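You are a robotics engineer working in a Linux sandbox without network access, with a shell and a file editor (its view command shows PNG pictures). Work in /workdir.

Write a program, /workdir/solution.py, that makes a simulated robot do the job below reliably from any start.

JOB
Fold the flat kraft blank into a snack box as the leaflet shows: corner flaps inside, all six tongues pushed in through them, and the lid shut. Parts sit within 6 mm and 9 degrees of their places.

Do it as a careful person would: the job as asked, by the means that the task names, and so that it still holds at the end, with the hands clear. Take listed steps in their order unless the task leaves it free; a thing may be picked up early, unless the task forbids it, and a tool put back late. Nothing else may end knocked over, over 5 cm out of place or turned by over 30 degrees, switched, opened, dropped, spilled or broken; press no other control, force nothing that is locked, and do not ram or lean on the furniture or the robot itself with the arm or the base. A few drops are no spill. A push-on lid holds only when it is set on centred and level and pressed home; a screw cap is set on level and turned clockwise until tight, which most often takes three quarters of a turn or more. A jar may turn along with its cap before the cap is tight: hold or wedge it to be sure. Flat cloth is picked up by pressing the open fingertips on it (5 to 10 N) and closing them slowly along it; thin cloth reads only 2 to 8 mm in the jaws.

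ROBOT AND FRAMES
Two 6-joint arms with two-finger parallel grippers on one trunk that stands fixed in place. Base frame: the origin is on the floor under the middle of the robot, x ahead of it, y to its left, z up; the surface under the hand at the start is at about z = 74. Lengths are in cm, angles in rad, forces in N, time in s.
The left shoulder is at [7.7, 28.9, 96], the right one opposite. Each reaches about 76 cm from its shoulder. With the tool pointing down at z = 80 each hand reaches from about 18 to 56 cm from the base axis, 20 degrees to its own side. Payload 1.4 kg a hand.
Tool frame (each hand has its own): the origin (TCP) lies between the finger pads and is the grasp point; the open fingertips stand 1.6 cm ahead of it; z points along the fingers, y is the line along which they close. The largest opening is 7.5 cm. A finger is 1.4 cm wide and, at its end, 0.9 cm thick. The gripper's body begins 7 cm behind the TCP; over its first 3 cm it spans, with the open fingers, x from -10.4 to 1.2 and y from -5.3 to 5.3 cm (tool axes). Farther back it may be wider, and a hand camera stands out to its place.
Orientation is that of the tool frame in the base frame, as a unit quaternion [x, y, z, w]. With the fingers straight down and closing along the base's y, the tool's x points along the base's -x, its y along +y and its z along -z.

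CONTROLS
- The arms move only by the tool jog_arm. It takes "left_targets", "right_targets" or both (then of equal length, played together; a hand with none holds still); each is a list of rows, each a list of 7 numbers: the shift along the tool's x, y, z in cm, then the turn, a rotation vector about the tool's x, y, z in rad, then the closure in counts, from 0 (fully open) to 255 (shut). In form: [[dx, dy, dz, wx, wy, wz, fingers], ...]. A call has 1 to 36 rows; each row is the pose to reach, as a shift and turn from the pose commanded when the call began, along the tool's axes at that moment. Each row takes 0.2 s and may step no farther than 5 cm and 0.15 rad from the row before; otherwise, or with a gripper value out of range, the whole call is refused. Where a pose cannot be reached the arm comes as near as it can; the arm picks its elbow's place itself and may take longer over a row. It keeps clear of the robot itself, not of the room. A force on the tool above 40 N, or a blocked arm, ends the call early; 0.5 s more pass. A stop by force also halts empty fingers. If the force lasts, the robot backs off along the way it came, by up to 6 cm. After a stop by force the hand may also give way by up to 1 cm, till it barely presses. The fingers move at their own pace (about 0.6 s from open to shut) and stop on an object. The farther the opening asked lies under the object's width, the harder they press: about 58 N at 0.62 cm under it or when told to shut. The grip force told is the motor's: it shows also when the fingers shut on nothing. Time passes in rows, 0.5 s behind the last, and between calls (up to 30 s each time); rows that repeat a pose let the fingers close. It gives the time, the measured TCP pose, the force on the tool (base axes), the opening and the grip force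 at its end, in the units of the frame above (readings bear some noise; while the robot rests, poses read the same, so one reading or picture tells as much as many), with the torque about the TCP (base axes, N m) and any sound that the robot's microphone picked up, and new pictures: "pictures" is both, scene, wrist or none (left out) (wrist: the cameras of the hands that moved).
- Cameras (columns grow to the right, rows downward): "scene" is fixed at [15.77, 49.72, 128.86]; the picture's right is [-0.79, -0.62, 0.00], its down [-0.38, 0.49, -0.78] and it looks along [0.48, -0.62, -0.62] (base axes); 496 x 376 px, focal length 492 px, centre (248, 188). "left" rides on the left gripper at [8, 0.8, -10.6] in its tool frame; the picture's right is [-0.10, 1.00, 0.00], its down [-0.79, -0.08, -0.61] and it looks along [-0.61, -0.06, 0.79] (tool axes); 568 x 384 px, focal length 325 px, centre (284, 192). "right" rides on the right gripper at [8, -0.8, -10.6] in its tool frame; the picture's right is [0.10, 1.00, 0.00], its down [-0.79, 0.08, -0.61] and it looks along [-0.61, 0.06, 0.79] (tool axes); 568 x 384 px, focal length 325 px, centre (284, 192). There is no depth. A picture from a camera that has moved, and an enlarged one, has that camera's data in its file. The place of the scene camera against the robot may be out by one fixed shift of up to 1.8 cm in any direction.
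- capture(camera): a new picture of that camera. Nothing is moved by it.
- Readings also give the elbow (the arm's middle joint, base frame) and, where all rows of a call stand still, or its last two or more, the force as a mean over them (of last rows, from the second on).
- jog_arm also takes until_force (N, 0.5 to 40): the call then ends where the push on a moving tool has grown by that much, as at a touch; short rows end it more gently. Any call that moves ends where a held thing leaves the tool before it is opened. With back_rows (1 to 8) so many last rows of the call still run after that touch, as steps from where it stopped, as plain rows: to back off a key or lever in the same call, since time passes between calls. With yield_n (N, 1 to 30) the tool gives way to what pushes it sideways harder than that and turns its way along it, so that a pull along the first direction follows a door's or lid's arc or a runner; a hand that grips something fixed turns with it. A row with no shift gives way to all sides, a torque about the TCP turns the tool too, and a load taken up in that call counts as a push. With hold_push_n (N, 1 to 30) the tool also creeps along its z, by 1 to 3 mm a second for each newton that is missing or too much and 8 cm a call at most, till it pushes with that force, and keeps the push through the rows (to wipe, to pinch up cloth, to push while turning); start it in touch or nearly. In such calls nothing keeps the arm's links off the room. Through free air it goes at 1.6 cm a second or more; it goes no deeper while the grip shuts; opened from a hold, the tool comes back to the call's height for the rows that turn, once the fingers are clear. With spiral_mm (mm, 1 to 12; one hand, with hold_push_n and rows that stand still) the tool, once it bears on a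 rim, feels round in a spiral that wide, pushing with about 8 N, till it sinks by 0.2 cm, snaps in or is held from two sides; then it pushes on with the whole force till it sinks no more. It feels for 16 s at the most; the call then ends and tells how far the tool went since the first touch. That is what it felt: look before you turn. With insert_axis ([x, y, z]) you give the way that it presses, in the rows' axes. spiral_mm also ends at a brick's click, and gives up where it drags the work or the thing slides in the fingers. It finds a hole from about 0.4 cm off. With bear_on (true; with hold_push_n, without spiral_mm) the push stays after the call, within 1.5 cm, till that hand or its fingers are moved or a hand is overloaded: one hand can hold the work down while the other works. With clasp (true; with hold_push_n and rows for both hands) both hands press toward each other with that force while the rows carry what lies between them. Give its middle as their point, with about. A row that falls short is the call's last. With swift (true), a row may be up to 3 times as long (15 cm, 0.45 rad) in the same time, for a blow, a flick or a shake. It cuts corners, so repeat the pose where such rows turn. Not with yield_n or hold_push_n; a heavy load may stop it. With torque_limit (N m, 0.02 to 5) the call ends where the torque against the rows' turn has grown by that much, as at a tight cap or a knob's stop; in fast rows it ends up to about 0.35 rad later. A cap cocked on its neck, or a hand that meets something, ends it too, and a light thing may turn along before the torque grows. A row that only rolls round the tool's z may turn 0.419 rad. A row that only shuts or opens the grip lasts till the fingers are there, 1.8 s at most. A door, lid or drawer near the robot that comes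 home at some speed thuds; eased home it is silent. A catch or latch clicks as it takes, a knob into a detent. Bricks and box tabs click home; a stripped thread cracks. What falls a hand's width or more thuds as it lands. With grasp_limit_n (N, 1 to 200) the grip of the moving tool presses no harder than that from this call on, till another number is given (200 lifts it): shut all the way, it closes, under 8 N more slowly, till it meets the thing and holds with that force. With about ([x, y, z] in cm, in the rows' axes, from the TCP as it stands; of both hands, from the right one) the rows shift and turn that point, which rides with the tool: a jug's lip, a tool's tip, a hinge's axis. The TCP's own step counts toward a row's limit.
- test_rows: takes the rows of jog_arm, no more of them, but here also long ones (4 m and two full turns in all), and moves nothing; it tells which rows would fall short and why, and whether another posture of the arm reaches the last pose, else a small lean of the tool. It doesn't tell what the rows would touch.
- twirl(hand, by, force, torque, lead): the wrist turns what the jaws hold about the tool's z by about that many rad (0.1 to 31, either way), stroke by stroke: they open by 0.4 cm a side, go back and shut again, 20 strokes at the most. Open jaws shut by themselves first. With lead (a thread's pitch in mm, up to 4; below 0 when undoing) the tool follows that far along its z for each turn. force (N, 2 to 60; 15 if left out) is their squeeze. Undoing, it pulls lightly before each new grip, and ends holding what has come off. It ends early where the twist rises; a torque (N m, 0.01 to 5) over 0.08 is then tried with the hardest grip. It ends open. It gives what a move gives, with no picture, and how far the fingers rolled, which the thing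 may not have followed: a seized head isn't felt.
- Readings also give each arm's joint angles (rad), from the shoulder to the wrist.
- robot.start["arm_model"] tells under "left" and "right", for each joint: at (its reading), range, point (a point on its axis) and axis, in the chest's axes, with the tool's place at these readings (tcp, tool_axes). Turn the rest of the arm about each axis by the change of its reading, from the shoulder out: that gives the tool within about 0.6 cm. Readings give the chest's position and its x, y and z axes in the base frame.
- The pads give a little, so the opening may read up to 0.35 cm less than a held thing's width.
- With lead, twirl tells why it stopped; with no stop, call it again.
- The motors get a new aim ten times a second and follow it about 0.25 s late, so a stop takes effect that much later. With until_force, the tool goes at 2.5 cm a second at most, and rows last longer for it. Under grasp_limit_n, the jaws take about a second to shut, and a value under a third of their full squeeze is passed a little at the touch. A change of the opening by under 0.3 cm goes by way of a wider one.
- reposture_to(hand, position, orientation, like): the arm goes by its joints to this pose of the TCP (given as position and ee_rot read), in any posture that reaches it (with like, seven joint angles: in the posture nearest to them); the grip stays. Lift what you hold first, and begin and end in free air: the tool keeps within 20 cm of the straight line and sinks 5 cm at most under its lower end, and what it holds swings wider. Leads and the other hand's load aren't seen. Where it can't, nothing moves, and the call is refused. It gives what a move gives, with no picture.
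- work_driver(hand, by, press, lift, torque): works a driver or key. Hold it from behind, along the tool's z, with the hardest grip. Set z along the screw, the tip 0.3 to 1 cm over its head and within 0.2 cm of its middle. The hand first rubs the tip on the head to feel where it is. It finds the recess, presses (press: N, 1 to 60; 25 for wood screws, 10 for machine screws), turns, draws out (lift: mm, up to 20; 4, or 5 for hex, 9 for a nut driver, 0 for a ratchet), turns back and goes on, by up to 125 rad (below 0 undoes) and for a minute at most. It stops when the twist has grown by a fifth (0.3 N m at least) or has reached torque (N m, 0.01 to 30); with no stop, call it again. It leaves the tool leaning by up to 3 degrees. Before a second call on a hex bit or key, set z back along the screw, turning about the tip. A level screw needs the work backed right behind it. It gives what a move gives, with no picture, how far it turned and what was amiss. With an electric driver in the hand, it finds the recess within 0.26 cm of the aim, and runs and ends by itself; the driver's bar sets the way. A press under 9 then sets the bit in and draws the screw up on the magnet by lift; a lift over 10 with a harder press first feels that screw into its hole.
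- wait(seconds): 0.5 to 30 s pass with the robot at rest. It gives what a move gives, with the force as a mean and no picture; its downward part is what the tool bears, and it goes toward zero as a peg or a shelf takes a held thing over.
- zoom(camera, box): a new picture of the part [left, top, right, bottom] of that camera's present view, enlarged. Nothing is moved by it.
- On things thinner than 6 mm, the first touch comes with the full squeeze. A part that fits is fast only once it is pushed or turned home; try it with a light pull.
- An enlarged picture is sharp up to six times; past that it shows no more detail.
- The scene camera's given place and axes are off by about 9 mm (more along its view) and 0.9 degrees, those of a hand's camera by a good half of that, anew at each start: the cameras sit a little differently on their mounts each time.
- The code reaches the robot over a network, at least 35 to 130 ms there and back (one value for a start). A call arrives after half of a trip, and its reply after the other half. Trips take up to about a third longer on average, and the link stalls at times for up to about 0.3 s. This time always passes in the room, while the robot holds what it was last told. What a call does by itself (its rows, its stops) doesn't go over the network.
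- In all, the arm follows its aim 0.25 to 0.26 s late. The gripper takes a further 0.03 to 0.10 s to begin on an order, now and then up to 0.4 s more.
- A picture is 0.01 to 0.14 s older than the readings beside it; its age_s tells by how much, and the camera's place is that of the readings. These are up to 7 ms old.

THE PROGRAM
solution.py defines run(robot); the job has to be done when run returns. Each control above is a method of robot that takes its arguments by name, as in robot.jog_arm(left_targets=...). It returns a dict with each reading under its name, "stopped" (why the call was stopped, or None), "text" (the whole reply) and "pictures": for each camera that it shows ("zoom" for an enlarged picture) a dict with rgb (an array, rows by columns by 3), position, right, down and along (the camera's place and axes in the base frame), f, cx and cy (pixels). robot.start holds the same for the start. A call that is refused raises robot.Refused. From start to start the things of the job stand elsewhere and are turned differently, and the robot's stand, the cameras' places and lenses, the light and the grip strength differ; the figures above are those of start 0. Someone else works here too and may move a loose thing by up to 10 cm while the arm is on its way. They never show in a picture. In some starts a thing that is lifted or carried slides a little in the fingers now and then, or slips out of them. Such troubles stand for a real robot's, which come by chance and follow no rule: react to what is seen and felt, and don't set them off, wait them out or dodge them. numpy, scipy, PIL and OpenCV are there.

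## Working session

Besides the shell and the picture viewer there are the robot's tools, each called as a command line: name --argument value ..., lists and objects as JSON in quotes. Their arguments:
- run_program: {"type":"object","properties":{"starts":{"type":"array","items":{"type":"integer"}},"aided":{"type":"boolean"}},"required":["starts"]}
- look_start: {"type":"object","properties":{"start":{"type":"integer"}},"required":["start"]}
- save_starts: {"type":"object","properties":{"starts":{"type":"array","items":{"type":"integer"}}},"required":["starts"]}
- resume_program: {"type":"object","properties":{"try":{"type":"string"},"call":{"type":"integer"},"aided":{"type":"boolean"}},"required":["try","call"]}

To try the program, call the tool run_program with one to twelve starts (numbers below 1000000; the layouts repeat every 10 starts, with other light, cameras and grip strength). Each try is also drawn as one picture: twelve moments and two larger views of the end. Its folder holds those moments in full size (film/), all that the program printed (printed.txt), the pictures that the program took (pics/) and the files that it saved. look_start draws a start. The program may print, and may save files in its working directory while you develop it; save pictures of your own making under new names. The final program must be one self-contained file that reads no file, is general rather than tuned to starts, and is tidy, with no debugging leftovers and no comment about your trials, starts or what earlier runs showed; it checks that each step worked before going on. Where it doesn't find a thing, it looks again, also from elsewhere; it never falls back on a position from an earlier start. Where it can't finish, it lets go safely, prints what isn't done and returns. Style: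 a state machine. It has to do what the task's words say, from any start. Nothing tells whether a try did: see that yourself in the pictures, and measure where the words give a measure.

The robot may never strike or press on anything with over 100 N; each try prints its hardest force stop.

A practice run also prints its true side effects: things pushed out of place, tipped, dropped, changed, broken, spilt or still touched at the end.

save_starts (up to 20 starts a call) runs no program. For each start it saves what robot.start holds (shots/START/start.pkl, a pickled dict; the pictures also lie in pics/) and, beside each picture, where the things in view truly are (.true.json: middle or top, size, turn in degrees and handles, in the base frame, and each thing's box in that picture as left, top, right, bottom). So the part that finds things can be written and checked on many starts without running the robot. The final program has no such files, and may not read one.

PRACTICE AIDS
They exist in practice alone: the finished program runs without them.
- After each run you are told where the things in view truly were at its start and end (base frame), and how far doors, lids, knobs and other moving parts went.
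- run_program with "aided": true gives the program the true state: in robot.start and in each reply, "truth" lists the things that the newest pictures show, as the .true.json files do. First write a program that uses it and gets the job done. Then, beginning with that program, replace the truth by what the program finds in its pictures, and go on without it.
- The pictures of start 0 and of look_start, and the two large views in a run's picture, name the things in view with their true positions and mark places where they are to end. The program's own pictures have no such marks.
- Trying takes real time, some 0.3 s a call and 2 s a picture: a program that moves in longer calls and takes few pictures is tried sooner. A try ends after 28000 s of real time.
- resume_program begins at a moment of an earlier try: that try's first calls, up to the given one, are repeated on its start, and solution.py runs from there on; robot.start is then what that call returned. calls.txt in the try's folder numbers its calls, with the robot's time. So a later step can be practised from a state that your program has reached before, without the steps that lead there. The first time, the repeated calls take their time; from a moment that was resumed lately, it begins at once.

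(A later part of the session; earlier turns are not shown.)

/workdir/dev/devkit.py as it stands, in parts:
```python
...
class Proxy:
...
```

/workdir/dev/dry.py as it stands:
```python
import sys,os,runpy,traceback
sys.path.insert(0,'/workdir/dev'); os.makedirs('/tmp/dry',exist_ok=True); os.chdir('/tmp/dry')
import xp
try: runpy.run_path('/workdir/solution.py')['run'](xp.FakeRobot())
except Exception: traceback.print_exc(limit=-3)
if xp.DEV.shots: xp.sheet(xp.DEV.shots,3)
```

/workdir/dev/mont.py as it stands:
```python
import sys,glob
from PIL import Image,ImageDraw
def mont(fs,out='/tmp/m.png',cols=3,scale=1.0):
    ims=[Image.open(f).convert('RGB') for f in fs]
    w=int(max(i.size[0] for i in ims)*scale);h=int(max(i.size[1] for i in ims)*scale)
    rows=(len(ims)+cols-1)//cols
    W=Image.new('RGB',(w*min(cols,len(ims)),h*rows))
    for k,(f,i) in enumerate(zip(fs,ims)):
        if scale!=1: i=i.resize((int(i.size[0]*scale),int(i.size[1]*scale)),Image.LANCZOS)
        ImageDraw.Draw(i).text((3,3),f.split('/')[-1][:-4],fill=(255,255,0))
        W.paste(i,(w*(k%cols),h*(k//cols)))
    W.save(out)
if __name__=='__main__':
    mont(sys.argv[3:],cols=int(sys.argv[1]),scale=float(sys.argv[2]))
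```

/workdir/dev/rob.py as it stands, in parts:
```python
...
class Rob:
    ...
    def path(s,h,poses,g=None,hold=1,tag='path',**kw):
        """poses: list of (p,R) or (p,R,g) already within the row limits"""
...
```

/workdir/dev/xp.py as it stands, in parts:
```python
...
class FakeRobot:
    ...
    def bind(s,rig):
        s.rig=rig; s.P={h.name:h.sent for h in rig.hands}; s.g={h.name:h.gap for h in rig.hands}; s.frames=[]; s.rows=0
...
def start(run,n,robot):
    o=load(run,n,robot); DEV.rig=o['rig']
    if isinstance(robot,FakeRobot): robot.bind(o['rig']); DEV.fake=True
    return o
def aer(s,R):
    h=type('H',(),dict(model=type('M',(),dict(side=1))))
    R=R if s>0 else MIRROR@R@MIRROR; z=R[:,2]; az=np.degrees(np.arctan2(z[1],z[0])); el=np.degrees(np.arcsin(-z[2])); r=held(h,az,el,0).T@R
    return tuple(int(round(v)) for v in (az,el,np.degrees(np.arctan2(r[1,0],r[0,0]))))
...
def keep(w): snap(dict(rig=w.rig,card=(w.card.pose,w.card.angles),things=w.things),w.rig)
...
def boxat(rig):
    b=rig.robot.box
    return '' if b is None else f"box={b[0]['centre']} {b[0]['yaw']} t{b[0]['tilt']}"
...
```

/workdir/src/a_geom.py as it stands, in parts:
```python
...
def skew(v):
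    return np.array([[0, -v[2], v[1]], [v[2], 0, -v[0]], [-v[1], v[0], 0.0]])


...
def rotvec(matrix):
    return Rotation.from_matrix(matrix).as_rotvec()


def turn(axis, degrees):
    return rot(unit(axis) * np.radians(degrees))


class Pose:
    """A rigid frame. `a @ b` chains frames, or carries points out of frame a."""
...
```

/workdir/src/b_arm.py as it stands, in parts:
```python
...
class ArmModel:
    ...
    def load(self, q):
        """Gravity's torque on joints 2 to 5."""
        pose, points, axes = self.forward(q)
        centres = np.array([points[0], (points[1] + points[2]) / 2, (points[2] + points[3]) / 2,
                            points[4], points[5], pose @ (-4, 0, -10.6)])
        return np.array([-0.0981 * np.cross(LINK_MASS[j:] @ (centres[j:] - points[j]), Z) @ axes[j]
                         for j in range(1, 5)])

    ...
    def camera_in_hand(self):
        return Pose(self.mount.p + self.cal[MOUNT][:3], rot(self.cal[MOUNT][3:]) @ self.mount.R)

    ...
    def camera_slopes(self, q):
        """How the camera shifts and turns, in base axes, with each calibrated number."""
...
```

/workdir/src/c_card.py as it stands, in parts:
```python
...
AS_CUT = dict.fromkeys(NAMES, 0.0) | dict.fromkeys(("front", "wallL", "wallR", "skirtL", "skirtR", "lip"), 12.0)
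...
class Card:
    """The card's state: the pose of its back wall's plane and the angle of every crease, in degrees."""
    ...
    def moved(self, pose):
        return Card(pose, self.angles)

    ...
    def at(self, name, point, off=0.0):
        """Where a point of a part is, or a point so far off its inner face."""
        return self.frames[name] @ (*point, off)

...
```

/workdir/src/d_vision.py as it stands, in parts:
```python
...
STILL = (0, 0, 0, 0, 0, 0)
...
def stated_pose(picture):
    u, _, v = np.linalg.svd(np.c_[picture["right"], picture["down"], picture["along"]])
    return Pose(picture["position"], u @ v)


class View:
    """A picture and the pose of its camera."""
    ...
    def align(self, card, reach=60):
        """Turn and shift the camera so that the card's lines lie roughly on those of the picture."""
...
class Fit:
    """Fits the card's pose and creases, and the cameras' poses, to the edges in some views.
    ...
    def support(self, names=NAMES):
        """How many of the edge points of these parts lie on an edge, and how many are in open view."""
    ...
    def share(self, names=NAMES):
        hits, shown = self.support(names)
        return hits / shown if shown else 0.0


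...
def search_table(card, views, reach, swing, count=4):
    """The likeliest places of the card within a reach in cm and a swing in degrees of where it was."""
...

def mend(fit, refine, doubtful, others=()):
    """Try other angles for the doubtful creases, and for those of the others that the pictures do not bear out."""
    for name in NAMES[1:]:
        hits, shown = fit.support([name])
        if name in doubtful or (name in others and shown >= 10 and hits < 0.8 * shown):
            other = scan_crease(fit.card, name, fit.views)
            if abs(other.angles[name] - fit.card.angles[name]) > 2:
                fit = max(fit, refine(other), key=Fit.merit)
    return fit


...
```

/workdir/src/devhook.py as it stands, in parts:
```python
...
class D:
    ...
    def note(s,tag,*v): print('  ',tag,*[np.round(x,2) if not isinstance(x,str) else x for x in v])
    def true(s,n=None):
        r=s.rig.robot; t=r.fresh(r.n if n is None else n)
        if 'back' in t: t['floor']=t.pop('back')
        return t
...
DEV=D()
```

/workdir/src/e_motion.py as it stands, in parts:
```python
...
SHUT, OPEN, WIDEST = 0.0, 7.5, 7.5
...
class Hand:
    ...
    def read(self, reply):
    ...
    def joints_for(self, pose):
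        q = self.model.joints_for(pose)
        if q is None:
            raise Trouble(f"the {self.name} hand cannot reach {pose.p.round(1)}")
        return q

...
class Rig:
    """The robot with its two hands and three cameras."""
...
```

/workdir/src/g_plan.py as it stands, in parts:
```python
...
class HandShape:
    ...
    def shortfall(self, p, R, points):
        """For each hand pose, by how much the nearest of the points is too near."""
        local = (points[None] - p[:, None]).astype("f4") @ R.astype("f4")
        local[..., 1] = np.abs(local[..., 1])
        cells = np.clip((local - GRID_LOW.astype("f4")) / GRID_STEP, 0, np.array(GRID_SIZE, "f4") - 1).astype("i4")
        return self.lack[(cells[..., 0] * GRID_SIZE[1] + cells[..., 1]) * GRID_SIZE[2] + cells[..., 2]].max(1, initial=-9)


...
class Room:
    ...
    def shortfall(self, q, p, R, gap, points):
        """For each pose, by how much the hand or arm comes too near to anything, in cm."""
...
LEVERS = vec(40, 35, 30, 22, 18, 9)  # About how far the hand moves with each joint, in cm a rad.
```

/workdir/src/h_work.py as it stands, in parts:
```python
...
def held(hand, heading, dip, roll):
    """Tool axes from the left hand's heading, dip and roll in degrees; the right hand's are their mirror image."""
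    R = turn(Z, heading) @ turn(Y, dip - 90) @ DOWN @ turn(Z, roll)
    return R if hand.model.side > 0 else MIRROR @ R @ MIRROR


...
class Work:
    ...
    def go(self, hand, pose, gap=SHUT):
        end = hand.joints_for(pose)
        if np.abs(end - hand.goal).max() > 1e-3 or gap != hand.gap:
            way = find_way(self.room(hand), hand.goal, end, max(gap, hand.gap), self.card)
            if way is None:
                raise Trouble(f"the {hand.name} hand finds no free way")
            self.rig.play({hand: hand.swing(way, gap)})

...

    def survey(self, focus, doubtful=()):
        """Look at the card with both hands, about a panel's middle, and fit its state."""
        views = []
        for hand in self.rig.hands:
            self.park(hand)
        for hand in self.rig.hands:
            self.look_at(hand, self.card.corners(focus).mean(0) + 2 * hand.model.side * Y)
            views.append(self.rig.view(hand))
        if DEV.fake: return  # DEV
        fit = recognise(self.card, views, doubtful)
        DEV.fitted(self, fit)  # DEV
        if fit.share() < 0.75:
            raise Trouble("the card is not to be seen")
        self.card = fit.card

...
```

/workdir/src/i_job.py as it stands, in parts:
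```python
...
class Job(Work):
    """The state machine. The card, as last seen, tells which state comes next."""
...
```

```bash
cd /workdir; python3 - <<'EOF'
import json,glob
for s in range(10):
    T={}
    for f in glob.glob(f'shots/{s}/pics/*.true.json')+glob.glob(f'shots/{s+10}/pics/*.true.json'):
        for t in json.load(open(f))['things']:
            if 'size' in t: T[t['name']]=t
    print(s,*[f"{n.replace('kraft ','')}{t['centre'][:2]}{t['size']}" for n,t in T.items() if n!='kraft snack box'],sep=' | ')
EOF
python3 dev/mont.py 4 0.7 $(for s in 0 1 2 3 4 5 6 7 8 9 11 14; do ls shots/$s/pics/*scene.png; done)
```

```text
0 | large gold collar[43.5, -30.0][15.3, 15.3, 3.4]
1 | large gold collar[53.5, -25.0][15.3, 15.3, 3.4]
2 | large gold collar[53.5, -25.0][15.3, 15.3, 3.4]
3 | large gold collar[43.5, -20.0][15.3, 15.3, 3.4]
4 | large gold collar[53.5, -30.0][15.3, 15.3, 3.4]
5 | large gold collar[48.5, -35.0][15.3, 15.3, 3.4]
6 | large gold collar[48.5, -35.0][15.3, 15.3, 3.4]
7 | large gold collar[43.5, -30.0][15.3, 15.3, 3.4]
8 | large gold collar[48.5, -25.0][15.3, 15.3, 3.4]
9 | large gold collar[43.5, -25.0][15.3, 15.3, 3.4] | tower base[44.5, -44.5][17.0, 17.0, 3.4] | small gold collar[61.0, -27.5][12.3, 12.3, 3.0]
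```

View /tmp/m.png

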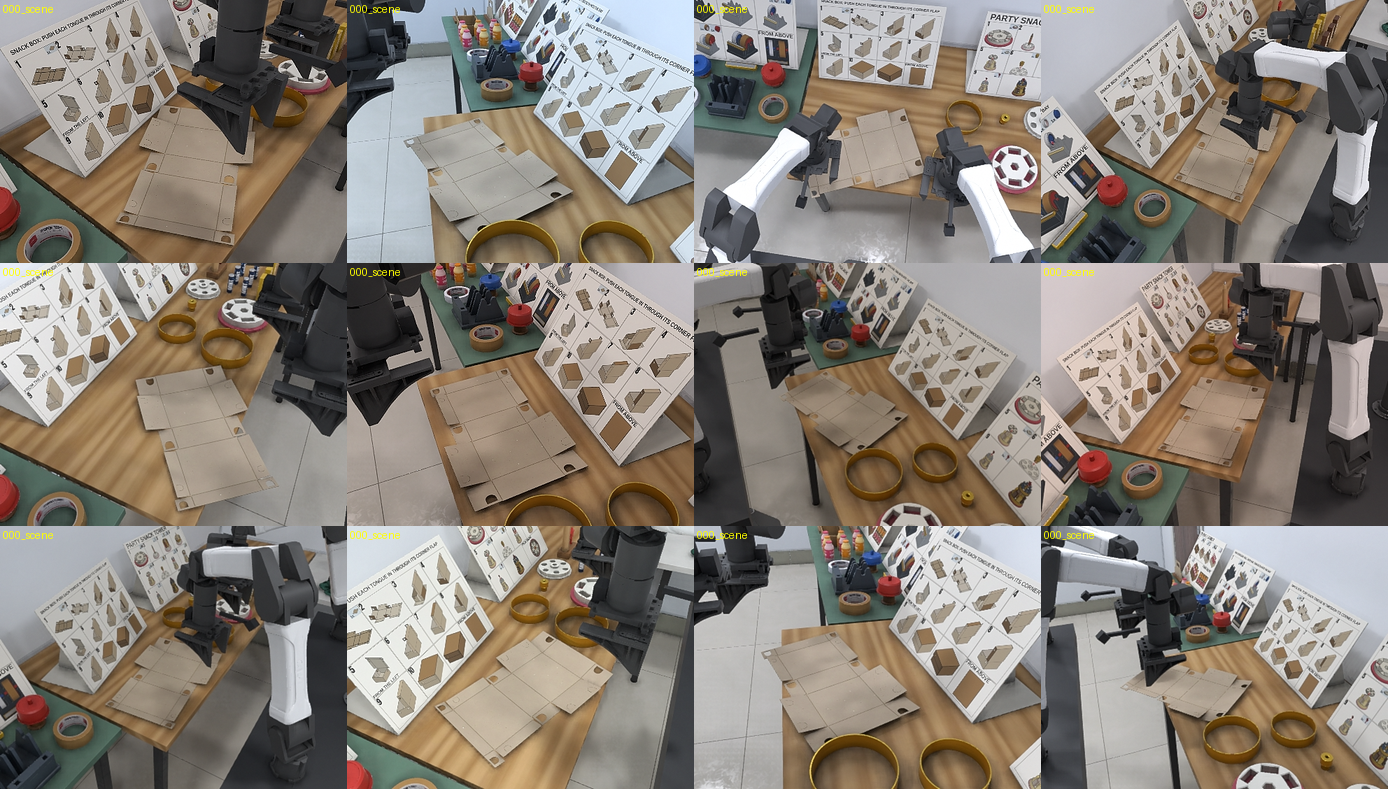

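```bash
cd /workdir; cat > /tmp/f1.py <<'EOF'
import sys; sys.path.insert(0,'/workdir/dev')
from xp import *
import json
ims=[]
for s in range(20):
    st=pickle.load(open(f'/workdir/shots/{s}/start.pkl','rb'))
    T=[t for f in glob.glob(f'/workdir/shots/{s}/pics/*.true.json') for t in json.load(open(f))['things'] if t['name']=='kraft snack box']
    v=View(st['pictures']['scene'],stated_pose(st['pictures']['scene']))
    t0=time.time()
    card=Card(Pose((50,-3,TABLE+.03),turn(Z,0)),AS_CUT)
    fits=[Fit(g,[v],(2,2,0.03,0.3,0.3,6),{},(0.7,0.7,1,0.6,0.6,0.6)) for g in search_table(card,[v],16,60)]
    f=max(fits,key=Fit.merit); P=f.card.pose
    print(s,np.round(st['left_position']),np.round(st['right_position']),np.round(np.delete(st['left_joint angles'],2),1),np.round(np.delete(st['right_joint angles'],2),1))
    print('     ',f.support(),'%.2f'%f.share(),[round(x.share(),2) for x in fits],P.p[:2]-T[0]['centre'][:2] if T else P.p,round(np.degrees(np.arctan2(P.R[1,0],P.R[0,0]))-(T[0]['yaw'] if T else 0),1),'%.1fs'%(time.time()-t0))
EOF
python3 /tmp/f1.py
```

```text
0 [32. 11. 98.] [ 34. -20.  95.] [0.6 0.3 1.4 1.4 1.6 0.6] [0.3 0.3 1.6 1.2 1.6 0.3]
      (965, 975) 0.99 [0.99, 0.4, 0.52, 0.37] [-2.11  1.81] -0.2 3.8s
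1 [31. 12. 95.] [ 30. -14. 100.] [0.5 0.3 1.6 1.2 1.6 0.5] [0.5 0.2 1.5 1.4 1.6 0.5]
      (1047, 1090) 0.96 [0.96, 0.38, 0.34, 0.3] [-1.29 -0.22] 0.6 3.4s
2 [36. 16. 95.] [ 35. -18.  95.] [0.4 0.4 1.5 1.3 1.6 0.4] [0.3 0.3 1.5 1.3 1.6 0.3]
      (860, 928) 0.93 [0.93, 0.45, 0.44, 0.41] [ 0.82 -1.95] -1.0 3.4s
3 [34. 20. 95.] [32. -8. 95.] [0.3 0.2 1.7 1.2 1.6 0.3] [0.6 0.4 1.4 1.3 1.6 0.6]
      (857, 888) 0.97 [0.97, 0.3, 0.39, 0.32] [ 0.1  -2.41] 0.0 3.3s
4 [ 26.   9. 101.] [ 35. -17.  95.] [0.7 0.2 1.5 1.4 1.6 0.7] [0.4 0.3 1.5 1.3 1.6 0.4]
      (1089, 1121) 0.97 [0.97, 0.39, 0.39, 0.32] [ 2.19 -0.23] 0.2 3.4s
5 [27.  2. 95.] [ 27. -19. 102.] [0.8 0.4 1.4 1.3 1.6 0.8] [0.4 0.  1.6 1.5 1.6 0.4]
      (1091, 1118) 0.98 [0.98, 0.38, 0.44, 0.41] [0.56 0.27] -0.1 3.3s
6 [33.  7. 95.] [ 28. -18. 102.] [0.6 0.4 1.4 1.3 1.6 0.6] [0.4 0.1 1.6 1.5 1.6 0.4]
      (1029, 1118) 0.92 [0.92, 0.41, 0.34, 0.28] [-0.12 -0.17] 0.5 3.0s
7 [ 26.   9. 100.] [ 29. -17. 102.] [0.7 0.2 1.5 1.4 1.6 0.7] [0.4 0.1 1.5 1.5 1.6 0.4]
      (1057, 1114) 0.95 [0.95, 0.36, 0.33, 0.32] [-0.19  0.39] 0.3 2.9s
8 [31. 12. 95.] [ 36. -16.  95.] [0.5 0.3 1.6 1.2 1.6 0.5] [0.4 0.4 1.5 1.3 1.6 0.4]
      (958, 1007) 0.95 [0.95, 0.37, 0.5, 0.42] [ 1.78 -1.58] -0.3 3.1s
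9 [ 26.  10. 101.] [ 37. -24.  95.] [0.7 0.1 1.6 1.4 1.6 0.7] [0.2 0.3 1.6 1.2 1.6 0.2]
      (1114, 1121) 0.99 [0.99, 0.38, 0.38, 0.36] [-2.57 -0.67] -0.8 3.2s
10 [33.  7. 95.] [ 36. -17.  95.] [0.6 0.4 1.4 1.3 1.6 0.6] [0.4 0.4 1.5 1.3 1.6 0.4]
      (759, 780) 0.97 [0.97, 0.35, 0.45, 0.38] [-1.07  0.63] -0.0 3.5s
11 [33.  8. 95.] [ 29. -17. 102.] [0.6 0.4 1.4 1.3 1.6 0.6] [0.4 0.1 1.5 1.5 1.6 0.4]
      (1078, 1117) 0.97 [0.97, 0.33, 0.47, 0.37] [0.06 1.71] 0.5 3.2s
12 [ 30.  14. 102.] [ 36. -16.  95.] [0.5 0.2 1.4 1.5 1.6 0.5] [0.4 0.4 1.5 1.3 1.6 0.4]
      (1083, 1120) 0.97 [0.97, 0.41, 0.39, 0.31] [-0.36  0.65] 0.8 3.2s
13 [36. 16. 95.] [26. -7. 98.] [0.4 0.4 1.5 1.3 1.6 0.4] [0.7 0.2 1.6 1.3 1.6 0.7]
      (924, 931) 0.99 [0.99, 0.55, 0.5, 0.49] [ 1.01 -0.93] 0.3 3.6s
14 [32. 10. 95.] [ 34. -20.  95.] [0.6 0.4 1.5 1.3 1.6 0.6] [0.3 0.3 1.6 1.2 1.6 0.3]
      (834, 962) 0.87 [0.87, 0.41, 0.42, 0.29] [-2.1  -1.03] 0.0 3.4s
15 [32.  8. 95.] [ 33. -22.  95.] [0.6 0.4 1.4 1.3 1.6 0.6] [0.3 0.2 1.7 1.2 1.6 0.3]
      (478, 555) 0.86 [0.4, 0.86, 0.45, 0.37] [-0.81  2.28] 0.7 3.5s
16 [33.  7. 95.] [ 32. -23.  97.] [0.6 0.4 1.4 1.3 1.6 0.6] [0.2 0.2 1.7 1.3 1.6 0.2]
      (739, 806) 0.92 [0.92, 0.46, 0.28, 0.42] [0.42 1.29] 0.6 3.5s
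17 [26.  7. 99.] [ 35. -18.  95.] [0.7 0.2 1.5 1.4 1.6 0.7] [0.3 0.3 1.6 1.3 1.6 0.3]
      (1049, 1114) 0.94 [0.94, 0.49, 0.32, 0.43] [-2.61 -1.68] -0.8 3.8s
18 [30. 15. 98.] [ 32. -11.  95.] [0.5 0.2 1.6 1.3 1.6 0.5] [0.6 0.3 1.6 1.3 1.6 0.6]
      (1030, 1107) 0.93 [0.93, 0.43, 0.37, 0.37] [-0.73 -2.21] -0.9 3.4s
19 [ 26.   8. 101.] [ 37. -21.  95.] [0.7 0.2 1.4 1.5 1.6 0.7] [0.2 0.3 1.5 1.3 1.6 0.2]
      (1092, 1122) 0.97 [0.97, 0.43, 0.27, 0.26] [ 0.95 -1.98] 0.1 3.3s
```

```bash
cd /workdir; cat > src/f_calib.py <<'EOF'
from e_motion import *  # DEV

# ---------------------------------------------------------------- calibration


class Calibration:
    """Gathers what the hand cameras saw of the still blank, and fits the arm models and the blank's place to it."""

    def __init__(self, hands, card):
        self.hands, self.card = hands, card
        self.sights, self.views, self.misfit = [], [], np.inf

    def count(self, hand):
        return sum(self.hands[k] is hand for k, _, _ in self.sights)

    def add_sight(self, hand, view):
        for reach in (100,) if self.count(hand) < 3 else (0, 60):
            trial = copy(view)
            if reach:
                trial.align(self.card, reach)
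            fit = Fit(self.card, [trial], STILL, {}, (1, 1, 1, 3, 3, 3), (14, 10, 7, 5, 3, 3, 2, 2))
            hits, shown = fit.support()
            DEV.note("calib", hand.name, reach, hits, shown, fit.views[0].pose.p - view.pose.p)  # DEV
            if hits >= max(200, 0.75 * shown):
                self.sights.append((self.hands.index(hand), hand.q, self.card.pose.inv() @ fit.views[0].pose))
                self.views.append(fit.views[0])
                return self.solve()

    def solve(self):
        size = len(CAL_MEAN)
        for _ in range(3):
            rows = [np.c_[np.diag(1 / np.tile(CAL_SPREAD, 2)), np.zeros((2 * size, 3))],
                    np.c_[np.zeros((3, 2 * size)), np.eye(3) / 100]]
            misses = [(CAL_MEAN - hand.model.cal) / CAL_SPREAD for hand in self.hands] + [np.zeros(3)]
            for k, q, seen in self.sights:
                model, seen = self.hands[k].model, self.card.pose @ seen
                camera, slopes = model.camera(q), np.zeros((6, 2 * size + 3))
                slopes[:, k * size:(k + 1) * size] = model.camera_slopes(q)
                slopes[:, -3:] = -np.c_[np.eye(6)[:, :2], np.r_[np.cross(Z, seen.p - self.card.pose.p), Z]]
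                weigh = np.block([[np.eye(3) / 0.07, -skew(18 * seen.R[:, 2]) / 0.07],
                                  [np.zeros((3, 3)), np.eye(3) / 0.0025]])
                rows.append(weigh @ slopes)
                misses.append(weigh @ np.r_[seen.p - camera.p, rotvec(seen.R @ camera.R.T)])
            change = np.linalg.lstsq(np.vstack(rows), np.concatenate(misses), rcond=None)[0]
            for k, hand in enumerate(self.hands):
                hand.model.cal += change[k * size:(k + 1) * size]
            pose = self.card.pose
            self.card = self.card.moved(Pose(pose.p + (*change[-3:-1], 0), rot(Z * change[-1]) @ pose.R))
        self.misfit = np.sqrt(np.mean(np.square(misses[3:])))
        for view, (_, _, seen) in zip(self.views, self.sights):
            view.pose = self.card.pose @ seen
EOF
python3 - <<'EOF'
p='/workdir/src/h_work.py'; s=open(p).read()
s=s.replace('''    def survey(self, focus, doubtful=()):''','''    def vantages(self, hand, count):
        """Poses over the blank whose views tell most about the arm's model, the first from high above."""
        model, random, room = hand.model, np.random.default_rng(1), self.room(hand)
        eye, middle, found = model.camera_in_hand(), self.card.at("back", (0, 6)), []
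        for _ in range(1500):
            R = held(hand, *random.uniform((-90, 30, -120), (20, 90, 120)))
            lead = eye @ (random.uniform(20, 30) * vec(0, -0.25, 1))
            pose = Pose(middle + random.uniform(-4, 4, 3) * (1, 1, 0) - R @ lead, R)
            q = model.joints_for(pose, 0.2) if (R @ eye.R)[2, 2] < -0.5 and pose.p[2] > TABLE + 6 else None
            if q is not None and room.shortfall(q[None], pose.p[None], R[None], SHUT, np.zeros((0, 3)))[0] < -3.5:
                found.append((pose, q, model.camera_slopes(q) * CAL_SPREAD * np.repeat((10, 300), 3)[:, None]))
        known, chosen = np.eye(len(CAL_MEAN)), []
        while found and len(chosen) < count:
            gains = [np.linalg.slogdet(known + slopes.T @ slopes)[1] for _, _, slopes in found]
            chosen.append(found.pop(np.argmax(gains)))
            known += chosen[-1][2].T @ chosen[-1][2]
        poses, q = [Pose((41, 10 * model.side, 95), held(hand, -60, 80, 0))], hand.goal
        while chosen:
            pose, q, _ = chosen.pop(np.argmin([np.abs(item[1] - q) @ LEVERS for item in chosen]))
            poses.append(pose)
        return poses

    def survey(self, focus, doubtful=()):''')
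open(p,'w').write(s)
p='/workdir/src/d_vision.py'; s=open(p).read()
s=s.replace('''def mend(fit''','''def find_blank(view, swing):
    """The flat blank, anywhere before the robot in a view whose camera is only roughly known."""
    guesses = search_table(Card(Pose((50, -3, TABLE + 0.03)), AS_CUT), [view], 18, swing)
    return max((Fit(guess, [view], (2, 2, 0, 0, 0, 6), {}, (0.7, 0.7, 1, 1, 1, 1)) for guess in guesses), key=Fit.merit)


def mend(fit''')
open(p,'w').write(s)
EOF
cat > solution.py <<'EOF'
import sys
sys.path.insert(0,'/workdir/dev')
from xp import *
def run(robot):
    t0=time.time()
    fake=isinstance(robot,FakeRobot)
    if fake: robot.start=pickle.load(open('/workdir/shots/4/start.pkl','rb'))
    rig=Rig(robot if fake else Proxy(robot)); DEV.rig=rig; DEV.fake=fake
    if fake: robot.bind(rig)
    pic=robot.start['pictures']['scene']; scene=View(pic,stated_pose(pic))
    fit=find_blank(scene,60); c=fit.card
    x=c.pose.p[0]+13
    things=np.array([(x+0.4*z,y,TABLE+z) for y in range(-45,46,2) for z in range(0,26,2)],float)
    w=Job(rig,c,things); cal=Calibration(rig.hands,c)
    for h in rig.hands: w.go(h,Pose((28,36*h.model.side,97),DOWN))
    for h in rig.hands:
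        for P in w.vantages(h,10):
            w.go(h,P); 
            if fake: print(aer(h.model.side,P.R),P.p); continue
            cal.add_sight(h,rig.view(h))
        w.go(h,Pose((28,36*h.model.side,97),DOWN))
    if fake: return
    w.card=cal.card
    for h in rig.hands: print(h.name,np.degrees(h.model.cal[ZEROS]),h.model.cal[6:9],np.degrees(h.model.cal[9:16]),h.model.cal[16:19],np.degrees(h.model.cal[19:]))
    print('RESULT',len(cal.sights),round(cal.misfit,2),cal.card.pose.p,np.degrees(rotvec(cal.card.pose.R)),boxat(rig),'t',round(time.time()-t0),time.strftime('%H:%M:%S'))
    pickle.dump((cal.card,[(v.rgb,v.f,v.centre,v.pose) for v in cal.views],{}),open('calviews.pkl','wb'))
    keep(w)
EOF
time python3 dev/dry.py; cat dev/seen.py
```

```text
(-60, 80, 0) [41. 10. 95.]
(-87, 66, 30) [51.51 11.94 86.8 ]
(-56, 72, 14) [52.86  0.53 84.07]
(-16, 82, -76) [47.05 -5.43 83.02]
(15, 67, -49) [48.6  -4.96 86.41]
(-18, 61, -81) [40.41 -0.33 85.47]
(-52, 39, -114) [45.14  8.15 83.98]
(-61, 42, -93) [48.44  7.89 80.05]
(-32, 34, 103) [45.92 11.95 83.85]
(-21, 35, 96) [40.86  2.21 80.97]
(16, 32, 118) [39.27  1.27 82.57]
(-60, 80, 0) [ 41. -10.  95.]
(-77, 44, -106) [ 43.6  -11.26  85.69]
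(-18, 61, -81) [40.41  1.41 85.56]
(-26, 38, -100) [38.27 -4.25 83.94]
(-21, 35, 96) [40.81 -8.47 80.94]
(-50, 52, 69) [ 45.68 -13.8   85.1 ]
(-84, 67, 31) [ 54.75 -11.42  87.49]
(-89, 80, 40) [51.5  -0.26 80.57]
(14, 78, -53) [50.8   3.38 82.86]
(16, 32, 102) [44.01  1.37 82.27]
(16, 32, 118) [39.16  1.94 82.58]
from xp import *
def loadseen(path):
    card,vs,t=pickle.load(open(path,'rb'))
    return card,[View(dict(rgb=rgb,f=f,cx=c[0]+.5,cy=c[1]+.5),P) for rgb,f,c,P in vs],t
real	0m9.626s
user	0m9.155s
sys	0m0.847s
```

run_program --starts '[10,11,12,13,14,15,16,17,18,19]' --aided true

```text
start 10: the program ran to its end; ended at 92 s after 48 calls; force stops 0; side effects: none; picture: runs/069_start10/film.png
truly, at the start (base frame, cm): kraft snack box middle [52.2, -5.7, 74.0], turned 25.0 degrees; kraft snack box left lid tongue middle [34.6, 10.1, 74.4], turned to -0.0 degrees (shut 36.0, open 0.0); kraft snack box left lid skirt middle [36.5, 6.8, 74.3], turned to 12.0 degrees (shut 90.0, open 0.0); kraft snack box left lid corner flap middle [33.3, 13.4, 74.3], turned to -0.0 degrees (shut 90.0, open 0.0); kraft snack box left front tongue middle [43.4, -14.1, 75.0], turned to -0.0 degrees (shut 65.0, open 0.0); kraft snack box left back tongue middle [40.1, -7.0, 75.0], turned to -0.0 degrees (shut 65.0, open 0.0); kraft snack box left wall middle [43.2, -9.8, 74.7], turned to 12.0 degrees (shut 90.0, open 0.0); kraft snack box left front corner flap middle [47.1, -17.5, 74.7], turned to -0.0 degrees (shut 90.0, open 0.0); kraft snack box lid middle [44.6, 10.6, 74.0], turned to -0.0 degrees (shut 90.0, open 0.0); kraft snack box left back corner flap middle [40.9, -1.5, 74.0], turned to 0.0 degrees (shut 90.0, open 0.0); kraft snack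 box lid lip middle [41.5, 17.2, 74.4], turned to 12.0 degrees (shut 90.0, open 0.0); large gold collar middle [43.5, -30.0, 75.7], turned -90.0 degrees; kraft snack box back wall middle [48.4, 2.4, 74.0], turned to -0.0 degrees (shut 90.0, open 0.0); kraft snack box front wall middle [55.9, -13.6, 74.7], turned to 12.0 degrees (shut 90.0, open 0.0); kraft snack box right lid skirt middle [52.7, 14.4, 74.3], turned to 12.0 degrees (shut 90.0, open 0.0); kraft snack box right lid tongue middle [51.4, 17.9, 74.4], turned to -0.0 degrees (shut 36.0, open 0.0)
truly, at the end (base frame, cm): kraft snack box middle [52.2, -5.7, 74.0], turned 25.0 degrees; large gold collar middle [43.5, -30.0, 75.7], turned -90.0 degrees; tower base middle [44.5, -49.5, 75.7], turned -90.0 degrees; kraft snack box left front tongue middle [43.4, -14.1, 75.0], turned to -0.0 degrees (shut 65.0, open 0.0); kraft snack box left front corner flap middle [47.1, -17.5, 74.7], turned to -0.0 degrees (shut 90.0, open 0.0); kraft snack box lid middle [44.6, 10.6, 74.0], turned to -0.0 degrees (shut 90.0, open 0.0); kraft snack box left lid skirt middle [36.5, 6.8, 74.3], turned to 12.0 degrees (shut 90.0, open 0.0); tape dispenser middle [57.4, 51.0, 78.5], turned -90.0 degrees; kraft snack box left wall middle [43.2, -9.8, 74.7], turned to 12.0 degrees (shut 90.0, open 0.0); kraft snack box left back tongue middle [40.1, -7.0, 75.0], turned to -0.0 degrees (shut 65.0, open 0.0); kraft snack box right lid skirt middle [52.7, 14.4, 74.3], turned to 12.0 degrees (shut 90.0, open 0.0); small gold collar middle [61.0, -32.5, 75.5], turned -90.0 degrees; wide hub middle [66.5, 37.0, 79.9], turned -90.0 degrees; thumb nut middle [62.0, -46.5, 75.8], turned 90.0 degrees; kraft snack box front wall middle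 [55.9, -13.6, 74.7], turned to 12.0 degrees (shut 90.0, open 0.0); kraft snack box left back corner flap middle [40.9, -1.5, 74.0], turned to 0.0 degrees (shut 90.0, open 0.0)
truly, parts that move: kraft snack box left lid tongue turns from 36 (shut) to 0 (open) degrees: -0 at the start, -0 to -0 on the way, -0 at the end; kraft snack box left lid skirt turns from 90 (shut) to 0 (open) degrees: 12 at the start, 12 to 12 on the way, 12 at the end; kraft snack box left lid corner flap turns from 90 (shut) to 0 (open) degrees: -0 at the start, -0 to -0 on the way, -0 at the end; kraft snack box left front tongue turns from 65 (shut) to 0 (open) degrees: -0 at the start, -0 to -0 on the way, -0 at the end; kraft snack box left back tongue turns from 65 (shut) to 0 (open) degrees: -0 at the start, -0 to -0 on the way, -0 at the end; kraft snack box left wall turns from 90 (shut) to 0 (open) degrees: 12 at the start, 12 to 12 on the way, 12 at the end; kraft snack box left front corner flap turns from 90 (shut) to 0 (open) degrees: -0 at the start, -0 to -0 on the way, -0 at the end; kraft snack box lid turns from 90 (shut) to 0 (open) degrees: -0 at the start, -0 to -0 on the way, -0 at the end
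   calib left 100 705 712 [0.16 1.17 0.28]
   calib left 100 844 854 [-0.04 -0.47  0.37]
   calib left 100 389 390 [ 0.51 -0.25 -0.05]
   calib left 0 619 628 [-0.56  0.22 -0.17]
   calib left 0 646 647 [0.4  0.36 0.09]
   calib left 0 713 716 [-0.51  0.54 -0.33]
   calib left 0 440 446 [-0.44 -0.01  0.27]
   calib left 0 544 551 [-0.11 -0.04 -0.05]
   calib left 0 747 763 [-0.01  0.12 -0.16]
   calib left 0 510 523 [ 0.18  0.11 -0.09]
   calib left 0 519 534 [ 0.08 -0.01 -0.07]
   calib right 100 844 847 [-1.18  0.02 -0.53]
   calib right 100 675 678 [-0.33 -0.19 -0.11]
   calib right 100 555 559 [ 0.04 -0.18 -0.12]
   calib right 0 574 595 [ 0.24 -0.04  0.09]
   calib right 0 543 549 [0.06 0.05 0.01]
   calib right 0 455 456 [-0.07  0.03 -0.15]
   calib right 0 478 482 [ 0.03 -0.06 -0.02]
   calib right 0 632 643 [-0.18  0.09 -0.08]
   calib right 0 614 623 [-0.13 -0.03  0.02]
   calib right 0 569 570 [-0.18 -0.   -0.05]
   calib right 0 695 730 [-0.08  0.18 -0.01]
left [-0.56  0.94 -0.08  2.05  0.6  -1.7 ] [ 0.33  0.12 -0.06] [ 0.   -0.95  0.06  0.08 -0.    0.61  0.27] [0.06 0.46 0.09] [ 0.61  0.27 -0.21]
right [ 0.12  0.46  0.34 -1.86 -1.65  1.33] [-0.33 -0.12  0.02] [-0.17 -0.84  0.01  0.04  0.06  0.32  0.45] [-0.05 -0.16  0.23] [ 0.07 -0.51  0.18]
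RESULT 22 0.88 [52.13 -4.9  74.03] [ 0.    0.   25.72] box=[52.2, -5.7, 74.0] 25.0 t0 t 155 18:15:28
SNAP 069_start10 call 48

start 11: the program ran to its end; ended at 106 s after 48 calls; force stops 0; side effects: none; picture: runs/069_start11/film.png
truly, at the start (base frame, cm): kraft snack box middle [54.8, -3.7, 74.0], turned 19.0 degrees; kraft snack box left lid tongue middle [39.0, 13.8, 74.4], turned to -0.0 degrees (shut 36.0, open 0.0); kraft snack box left lid skirt middle [40.5, 10.3, 74.3], turned to 12.0 degrees (shut 90.0, open 0.0); kraft snack box left lid corner flap middle [38.0, 17.2, 74.3], turned to -0.0 degrees (shut 90.0, open 0.0); kraft snack box left back corner flap middle [44.1, 1.6, 74.0], turned to 0.0 degrees (shut 90.0, open 0.0); kraft snack box left back tongue middle [42.6, -3.8, 75.0], turned to -0.0 degrees (shut 65.0, open 0.0); kraft snack box lid middle [49.0, 13.3, 74.0], turned to -0.0 degrees (shut 90.0, open 0.0); kraft snack box lid lip middle [46.6, 20.2, 74.4], turned to 12.0 degrees (shut 90.0, open 0.0); kraft snack box left wall middle [45.5, -6.9, 74.7], turned to 12.0 degrees (shut 90.0, open 0.0); kraft snack box back wall middle [51.9, 4.7, 74.0], turned to -0.0 degrees (shut 90.0, open 0.0); kraft snack box left front tongue middle [45.2, -11.2, 75.0], turned to -0.0 degrees (shut 65.0, open 0.0); kraft snack box right lid skirt middle [57.4, 16.2, 74.3], turned to 12.0 degrees (shut 90.0, open 0.0); kraft snack box right lid tongue middle [56.5, 19.8, 74.4], turned to -0.0 degrees (shut 36.0, open 0.0); kraft snack box right lid corner flap middle [55.2, 23.1, 74.3], turned to -0.0 degrees (shut 90.0, open 0.0); kraft snack box left front corner flap middle [48.5, -15.0, 74.7], turned to -0.0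 degrees (shut 90.0, open 0.0); kraft snack box right back corner flap middle [60.0, 7.1, 74.0], turned to 0.0 degrees (shut 90.0, open 0.0)
truly, at the end (base frame, cm): kraft snack box middle [54.8, -3.7, 74.0], turned 19.0 degrees; kraft snack box left lid corner flap middle [38.0, 17.2, 74.3], turned to -0.0 degrees (shut 90.0, open 0.0); kraft snack box lid lip middle [46.6, 20.2, 74.4], turned to 12.0 degrees (shut 90.0, open 0.0); kraft snack box left lid tongue middle [39.0, 13.8, 74.4], turned to -0.0 degrees (shut 36.0, open 0.0); large gold collar middle [53.5, -25.0, 75.7], turned -90.0 degrees; tower base middle [54.5, -44.5, 75.7], turned -90.0 degrees; kraft snack box left lid skirt middle [40.5, 10.3, 74.3], turned to 12.0 degrees (shut 90.0, open 0.0); kraft snack box right lid corner flap middle [55.2, 23.1, 74.3], turned to -0.0 degrees (shut 90.0, open 0.0); kraft snack box left front corner flap middle [48.5, -15.0, 74.7], turned to -0.0 degrees (shut 90.0, open 0.0); kraft snack box left front tongue middle [45.2, -11.2, 75.0], turned to -0.0 degrees (shut 65.0, open 0.0); kraft snack box lid middle [49.0, 13.3, 74.0], turned to -0.0 degrees (shut 90.0, open 0.0); kraft snack box left wall middle [45.5, -6.9, 74.7], turned to 12.0 degrees (shut 90.0, open 0.0); kraft snack box right lid skirt middle [57.4, 16.2, 74.3], turned to 12.0 degrees (shut 90.0, open 0.0); kraft tape roll middle [64.5, 39.5, 75.8], turned -90.0 degrees; kraft snack box left back tongue middle [42.6, -3.8, 75.0], turned to -0.0 degrees (shut 65.0, open 0.0); kraft snack box left back corner flap middle [44.1, 1.6, 74.0], turned to 0.0 degrees (shut 90.0, open 0.0)
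truly, parts that move: kraft snack box left lid tongue turns from 36 (shut) to 0 (open) degrees: -0 at the start, -0 to -0 on the way, -0 at the end; kraft snack box left lid skirt turns from 90 (shut) to 0 (open) degrees: 12 at the start, 12 to 12 on the way, 12 at the end; kraft snack box left lid corner flap turns from 90 (shut) to 0 (open) degrees: -0 at the start, -0 to -0 on the way, -0 at the end; kraft snack box left back corner flap turns from 90 (shut) to 0 (open) degrees: 0 at the start, 0 to 0 on the way, 0 at the end; kraft snack box left back tongue turns from 65 (shut) to 0 (open) degrees: -0 at the start, -0 to -0 on the way, -0 at the end; kraft snack box lid turns from 90 (shut) to 0 (open) degrees: -0 at the start, -0 to -0 on the way, -0 at the end; kraft snack box lid lip turns from 90 (shut) to 0 (open) degrees: 12 at the start, 12 to 12 on the way, 12 at the end; kraft snack box left wall turns from 90 (shut) to 0 (open) degrees: 12 at the start, 12 to 12 on the way, 12 at the end
   calib left 100 664 674 [1.45 1.84 0.3 ]
   calib left 100 781 794 [-1.67  0.36 -0.78]
   calib left 100 519 526 [-0.02  0.09 -0.14]
   calib left 0 695 712 [ 0.08 -0.12 -0.05]
   calib left 0 486 498 [-0.04 -0.16 -0.08]
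   calib left 0 631 641 [ 0.05  0.   -0.  ]
   calib left 0 595 596 [-0.11 -0.16  0.02]
   calib left 0 611 612 [-0.16 -0.07  0.  ]
   calib left 0 573 574 [-0.09 -0.08  0.  ]
   calib left 0 577 583 [-0.07  0.12 -0.07]
   calib left 0 781 797 [-0.06 -0.08  0.04]
   calib right 100 855 859 [-0.65  0.49 -0.09]
   calib right 100 698 700 [-0.6  -0.22 -0.1 ]
   calib right 100 532 536 [-0.02 -0.26  0.02]
   calib right 0 600 621 [ 0.12 -0.19 -0.1 ]
   calib right 0 505 506 [-0.01 -0.02 -0.06]
   calib right 0 499 501 [ 0.    0.01 -0.02]
   calib right 0 693 702 [-0.21  0.19 -0.06]
   calib right 0 541 544 [ 0.   -0.14 -0.12]
   calib right 0 485 486 [-0.28  0.05  0.03]
   calib right 0 713 729 [-0.11  0.07  0.02]
   calib right 0 567 577 [ 0.04 -0.09  0.04]
left [-0.31  0.19  0.28  0.91  0.21 -4.8 ] [ 0.46  0.   -0.04] [ 0.27 -0.29  0.03  0.03  0.04  0.4   0.46] [-0.09  0.38 -0.26] [-0.22  0.09  0.01]
right [ 0.81  0.28  0.56 -3.05  0.77 -0.2 ] [-0.46 -0.    0.23] [-0.06 -0.58  0.09  0.04  0.01  0.34  0.44] [ 0.02 -0.14  0.03] [0.22 0.12 0.08]
RESULT 22 0.73 [55.11 -3.08 74.03] [ 0.   0.  19.6] box=[54.8, -3.7, 74.0] 19.0 t0 t 196 18:14:50
SNAP 069_start11 call 48

start 12: the program ran to its end; ended at 101 s after 48 calls; force stops 0; side effects: none; picture: runs/069_start12/film.png
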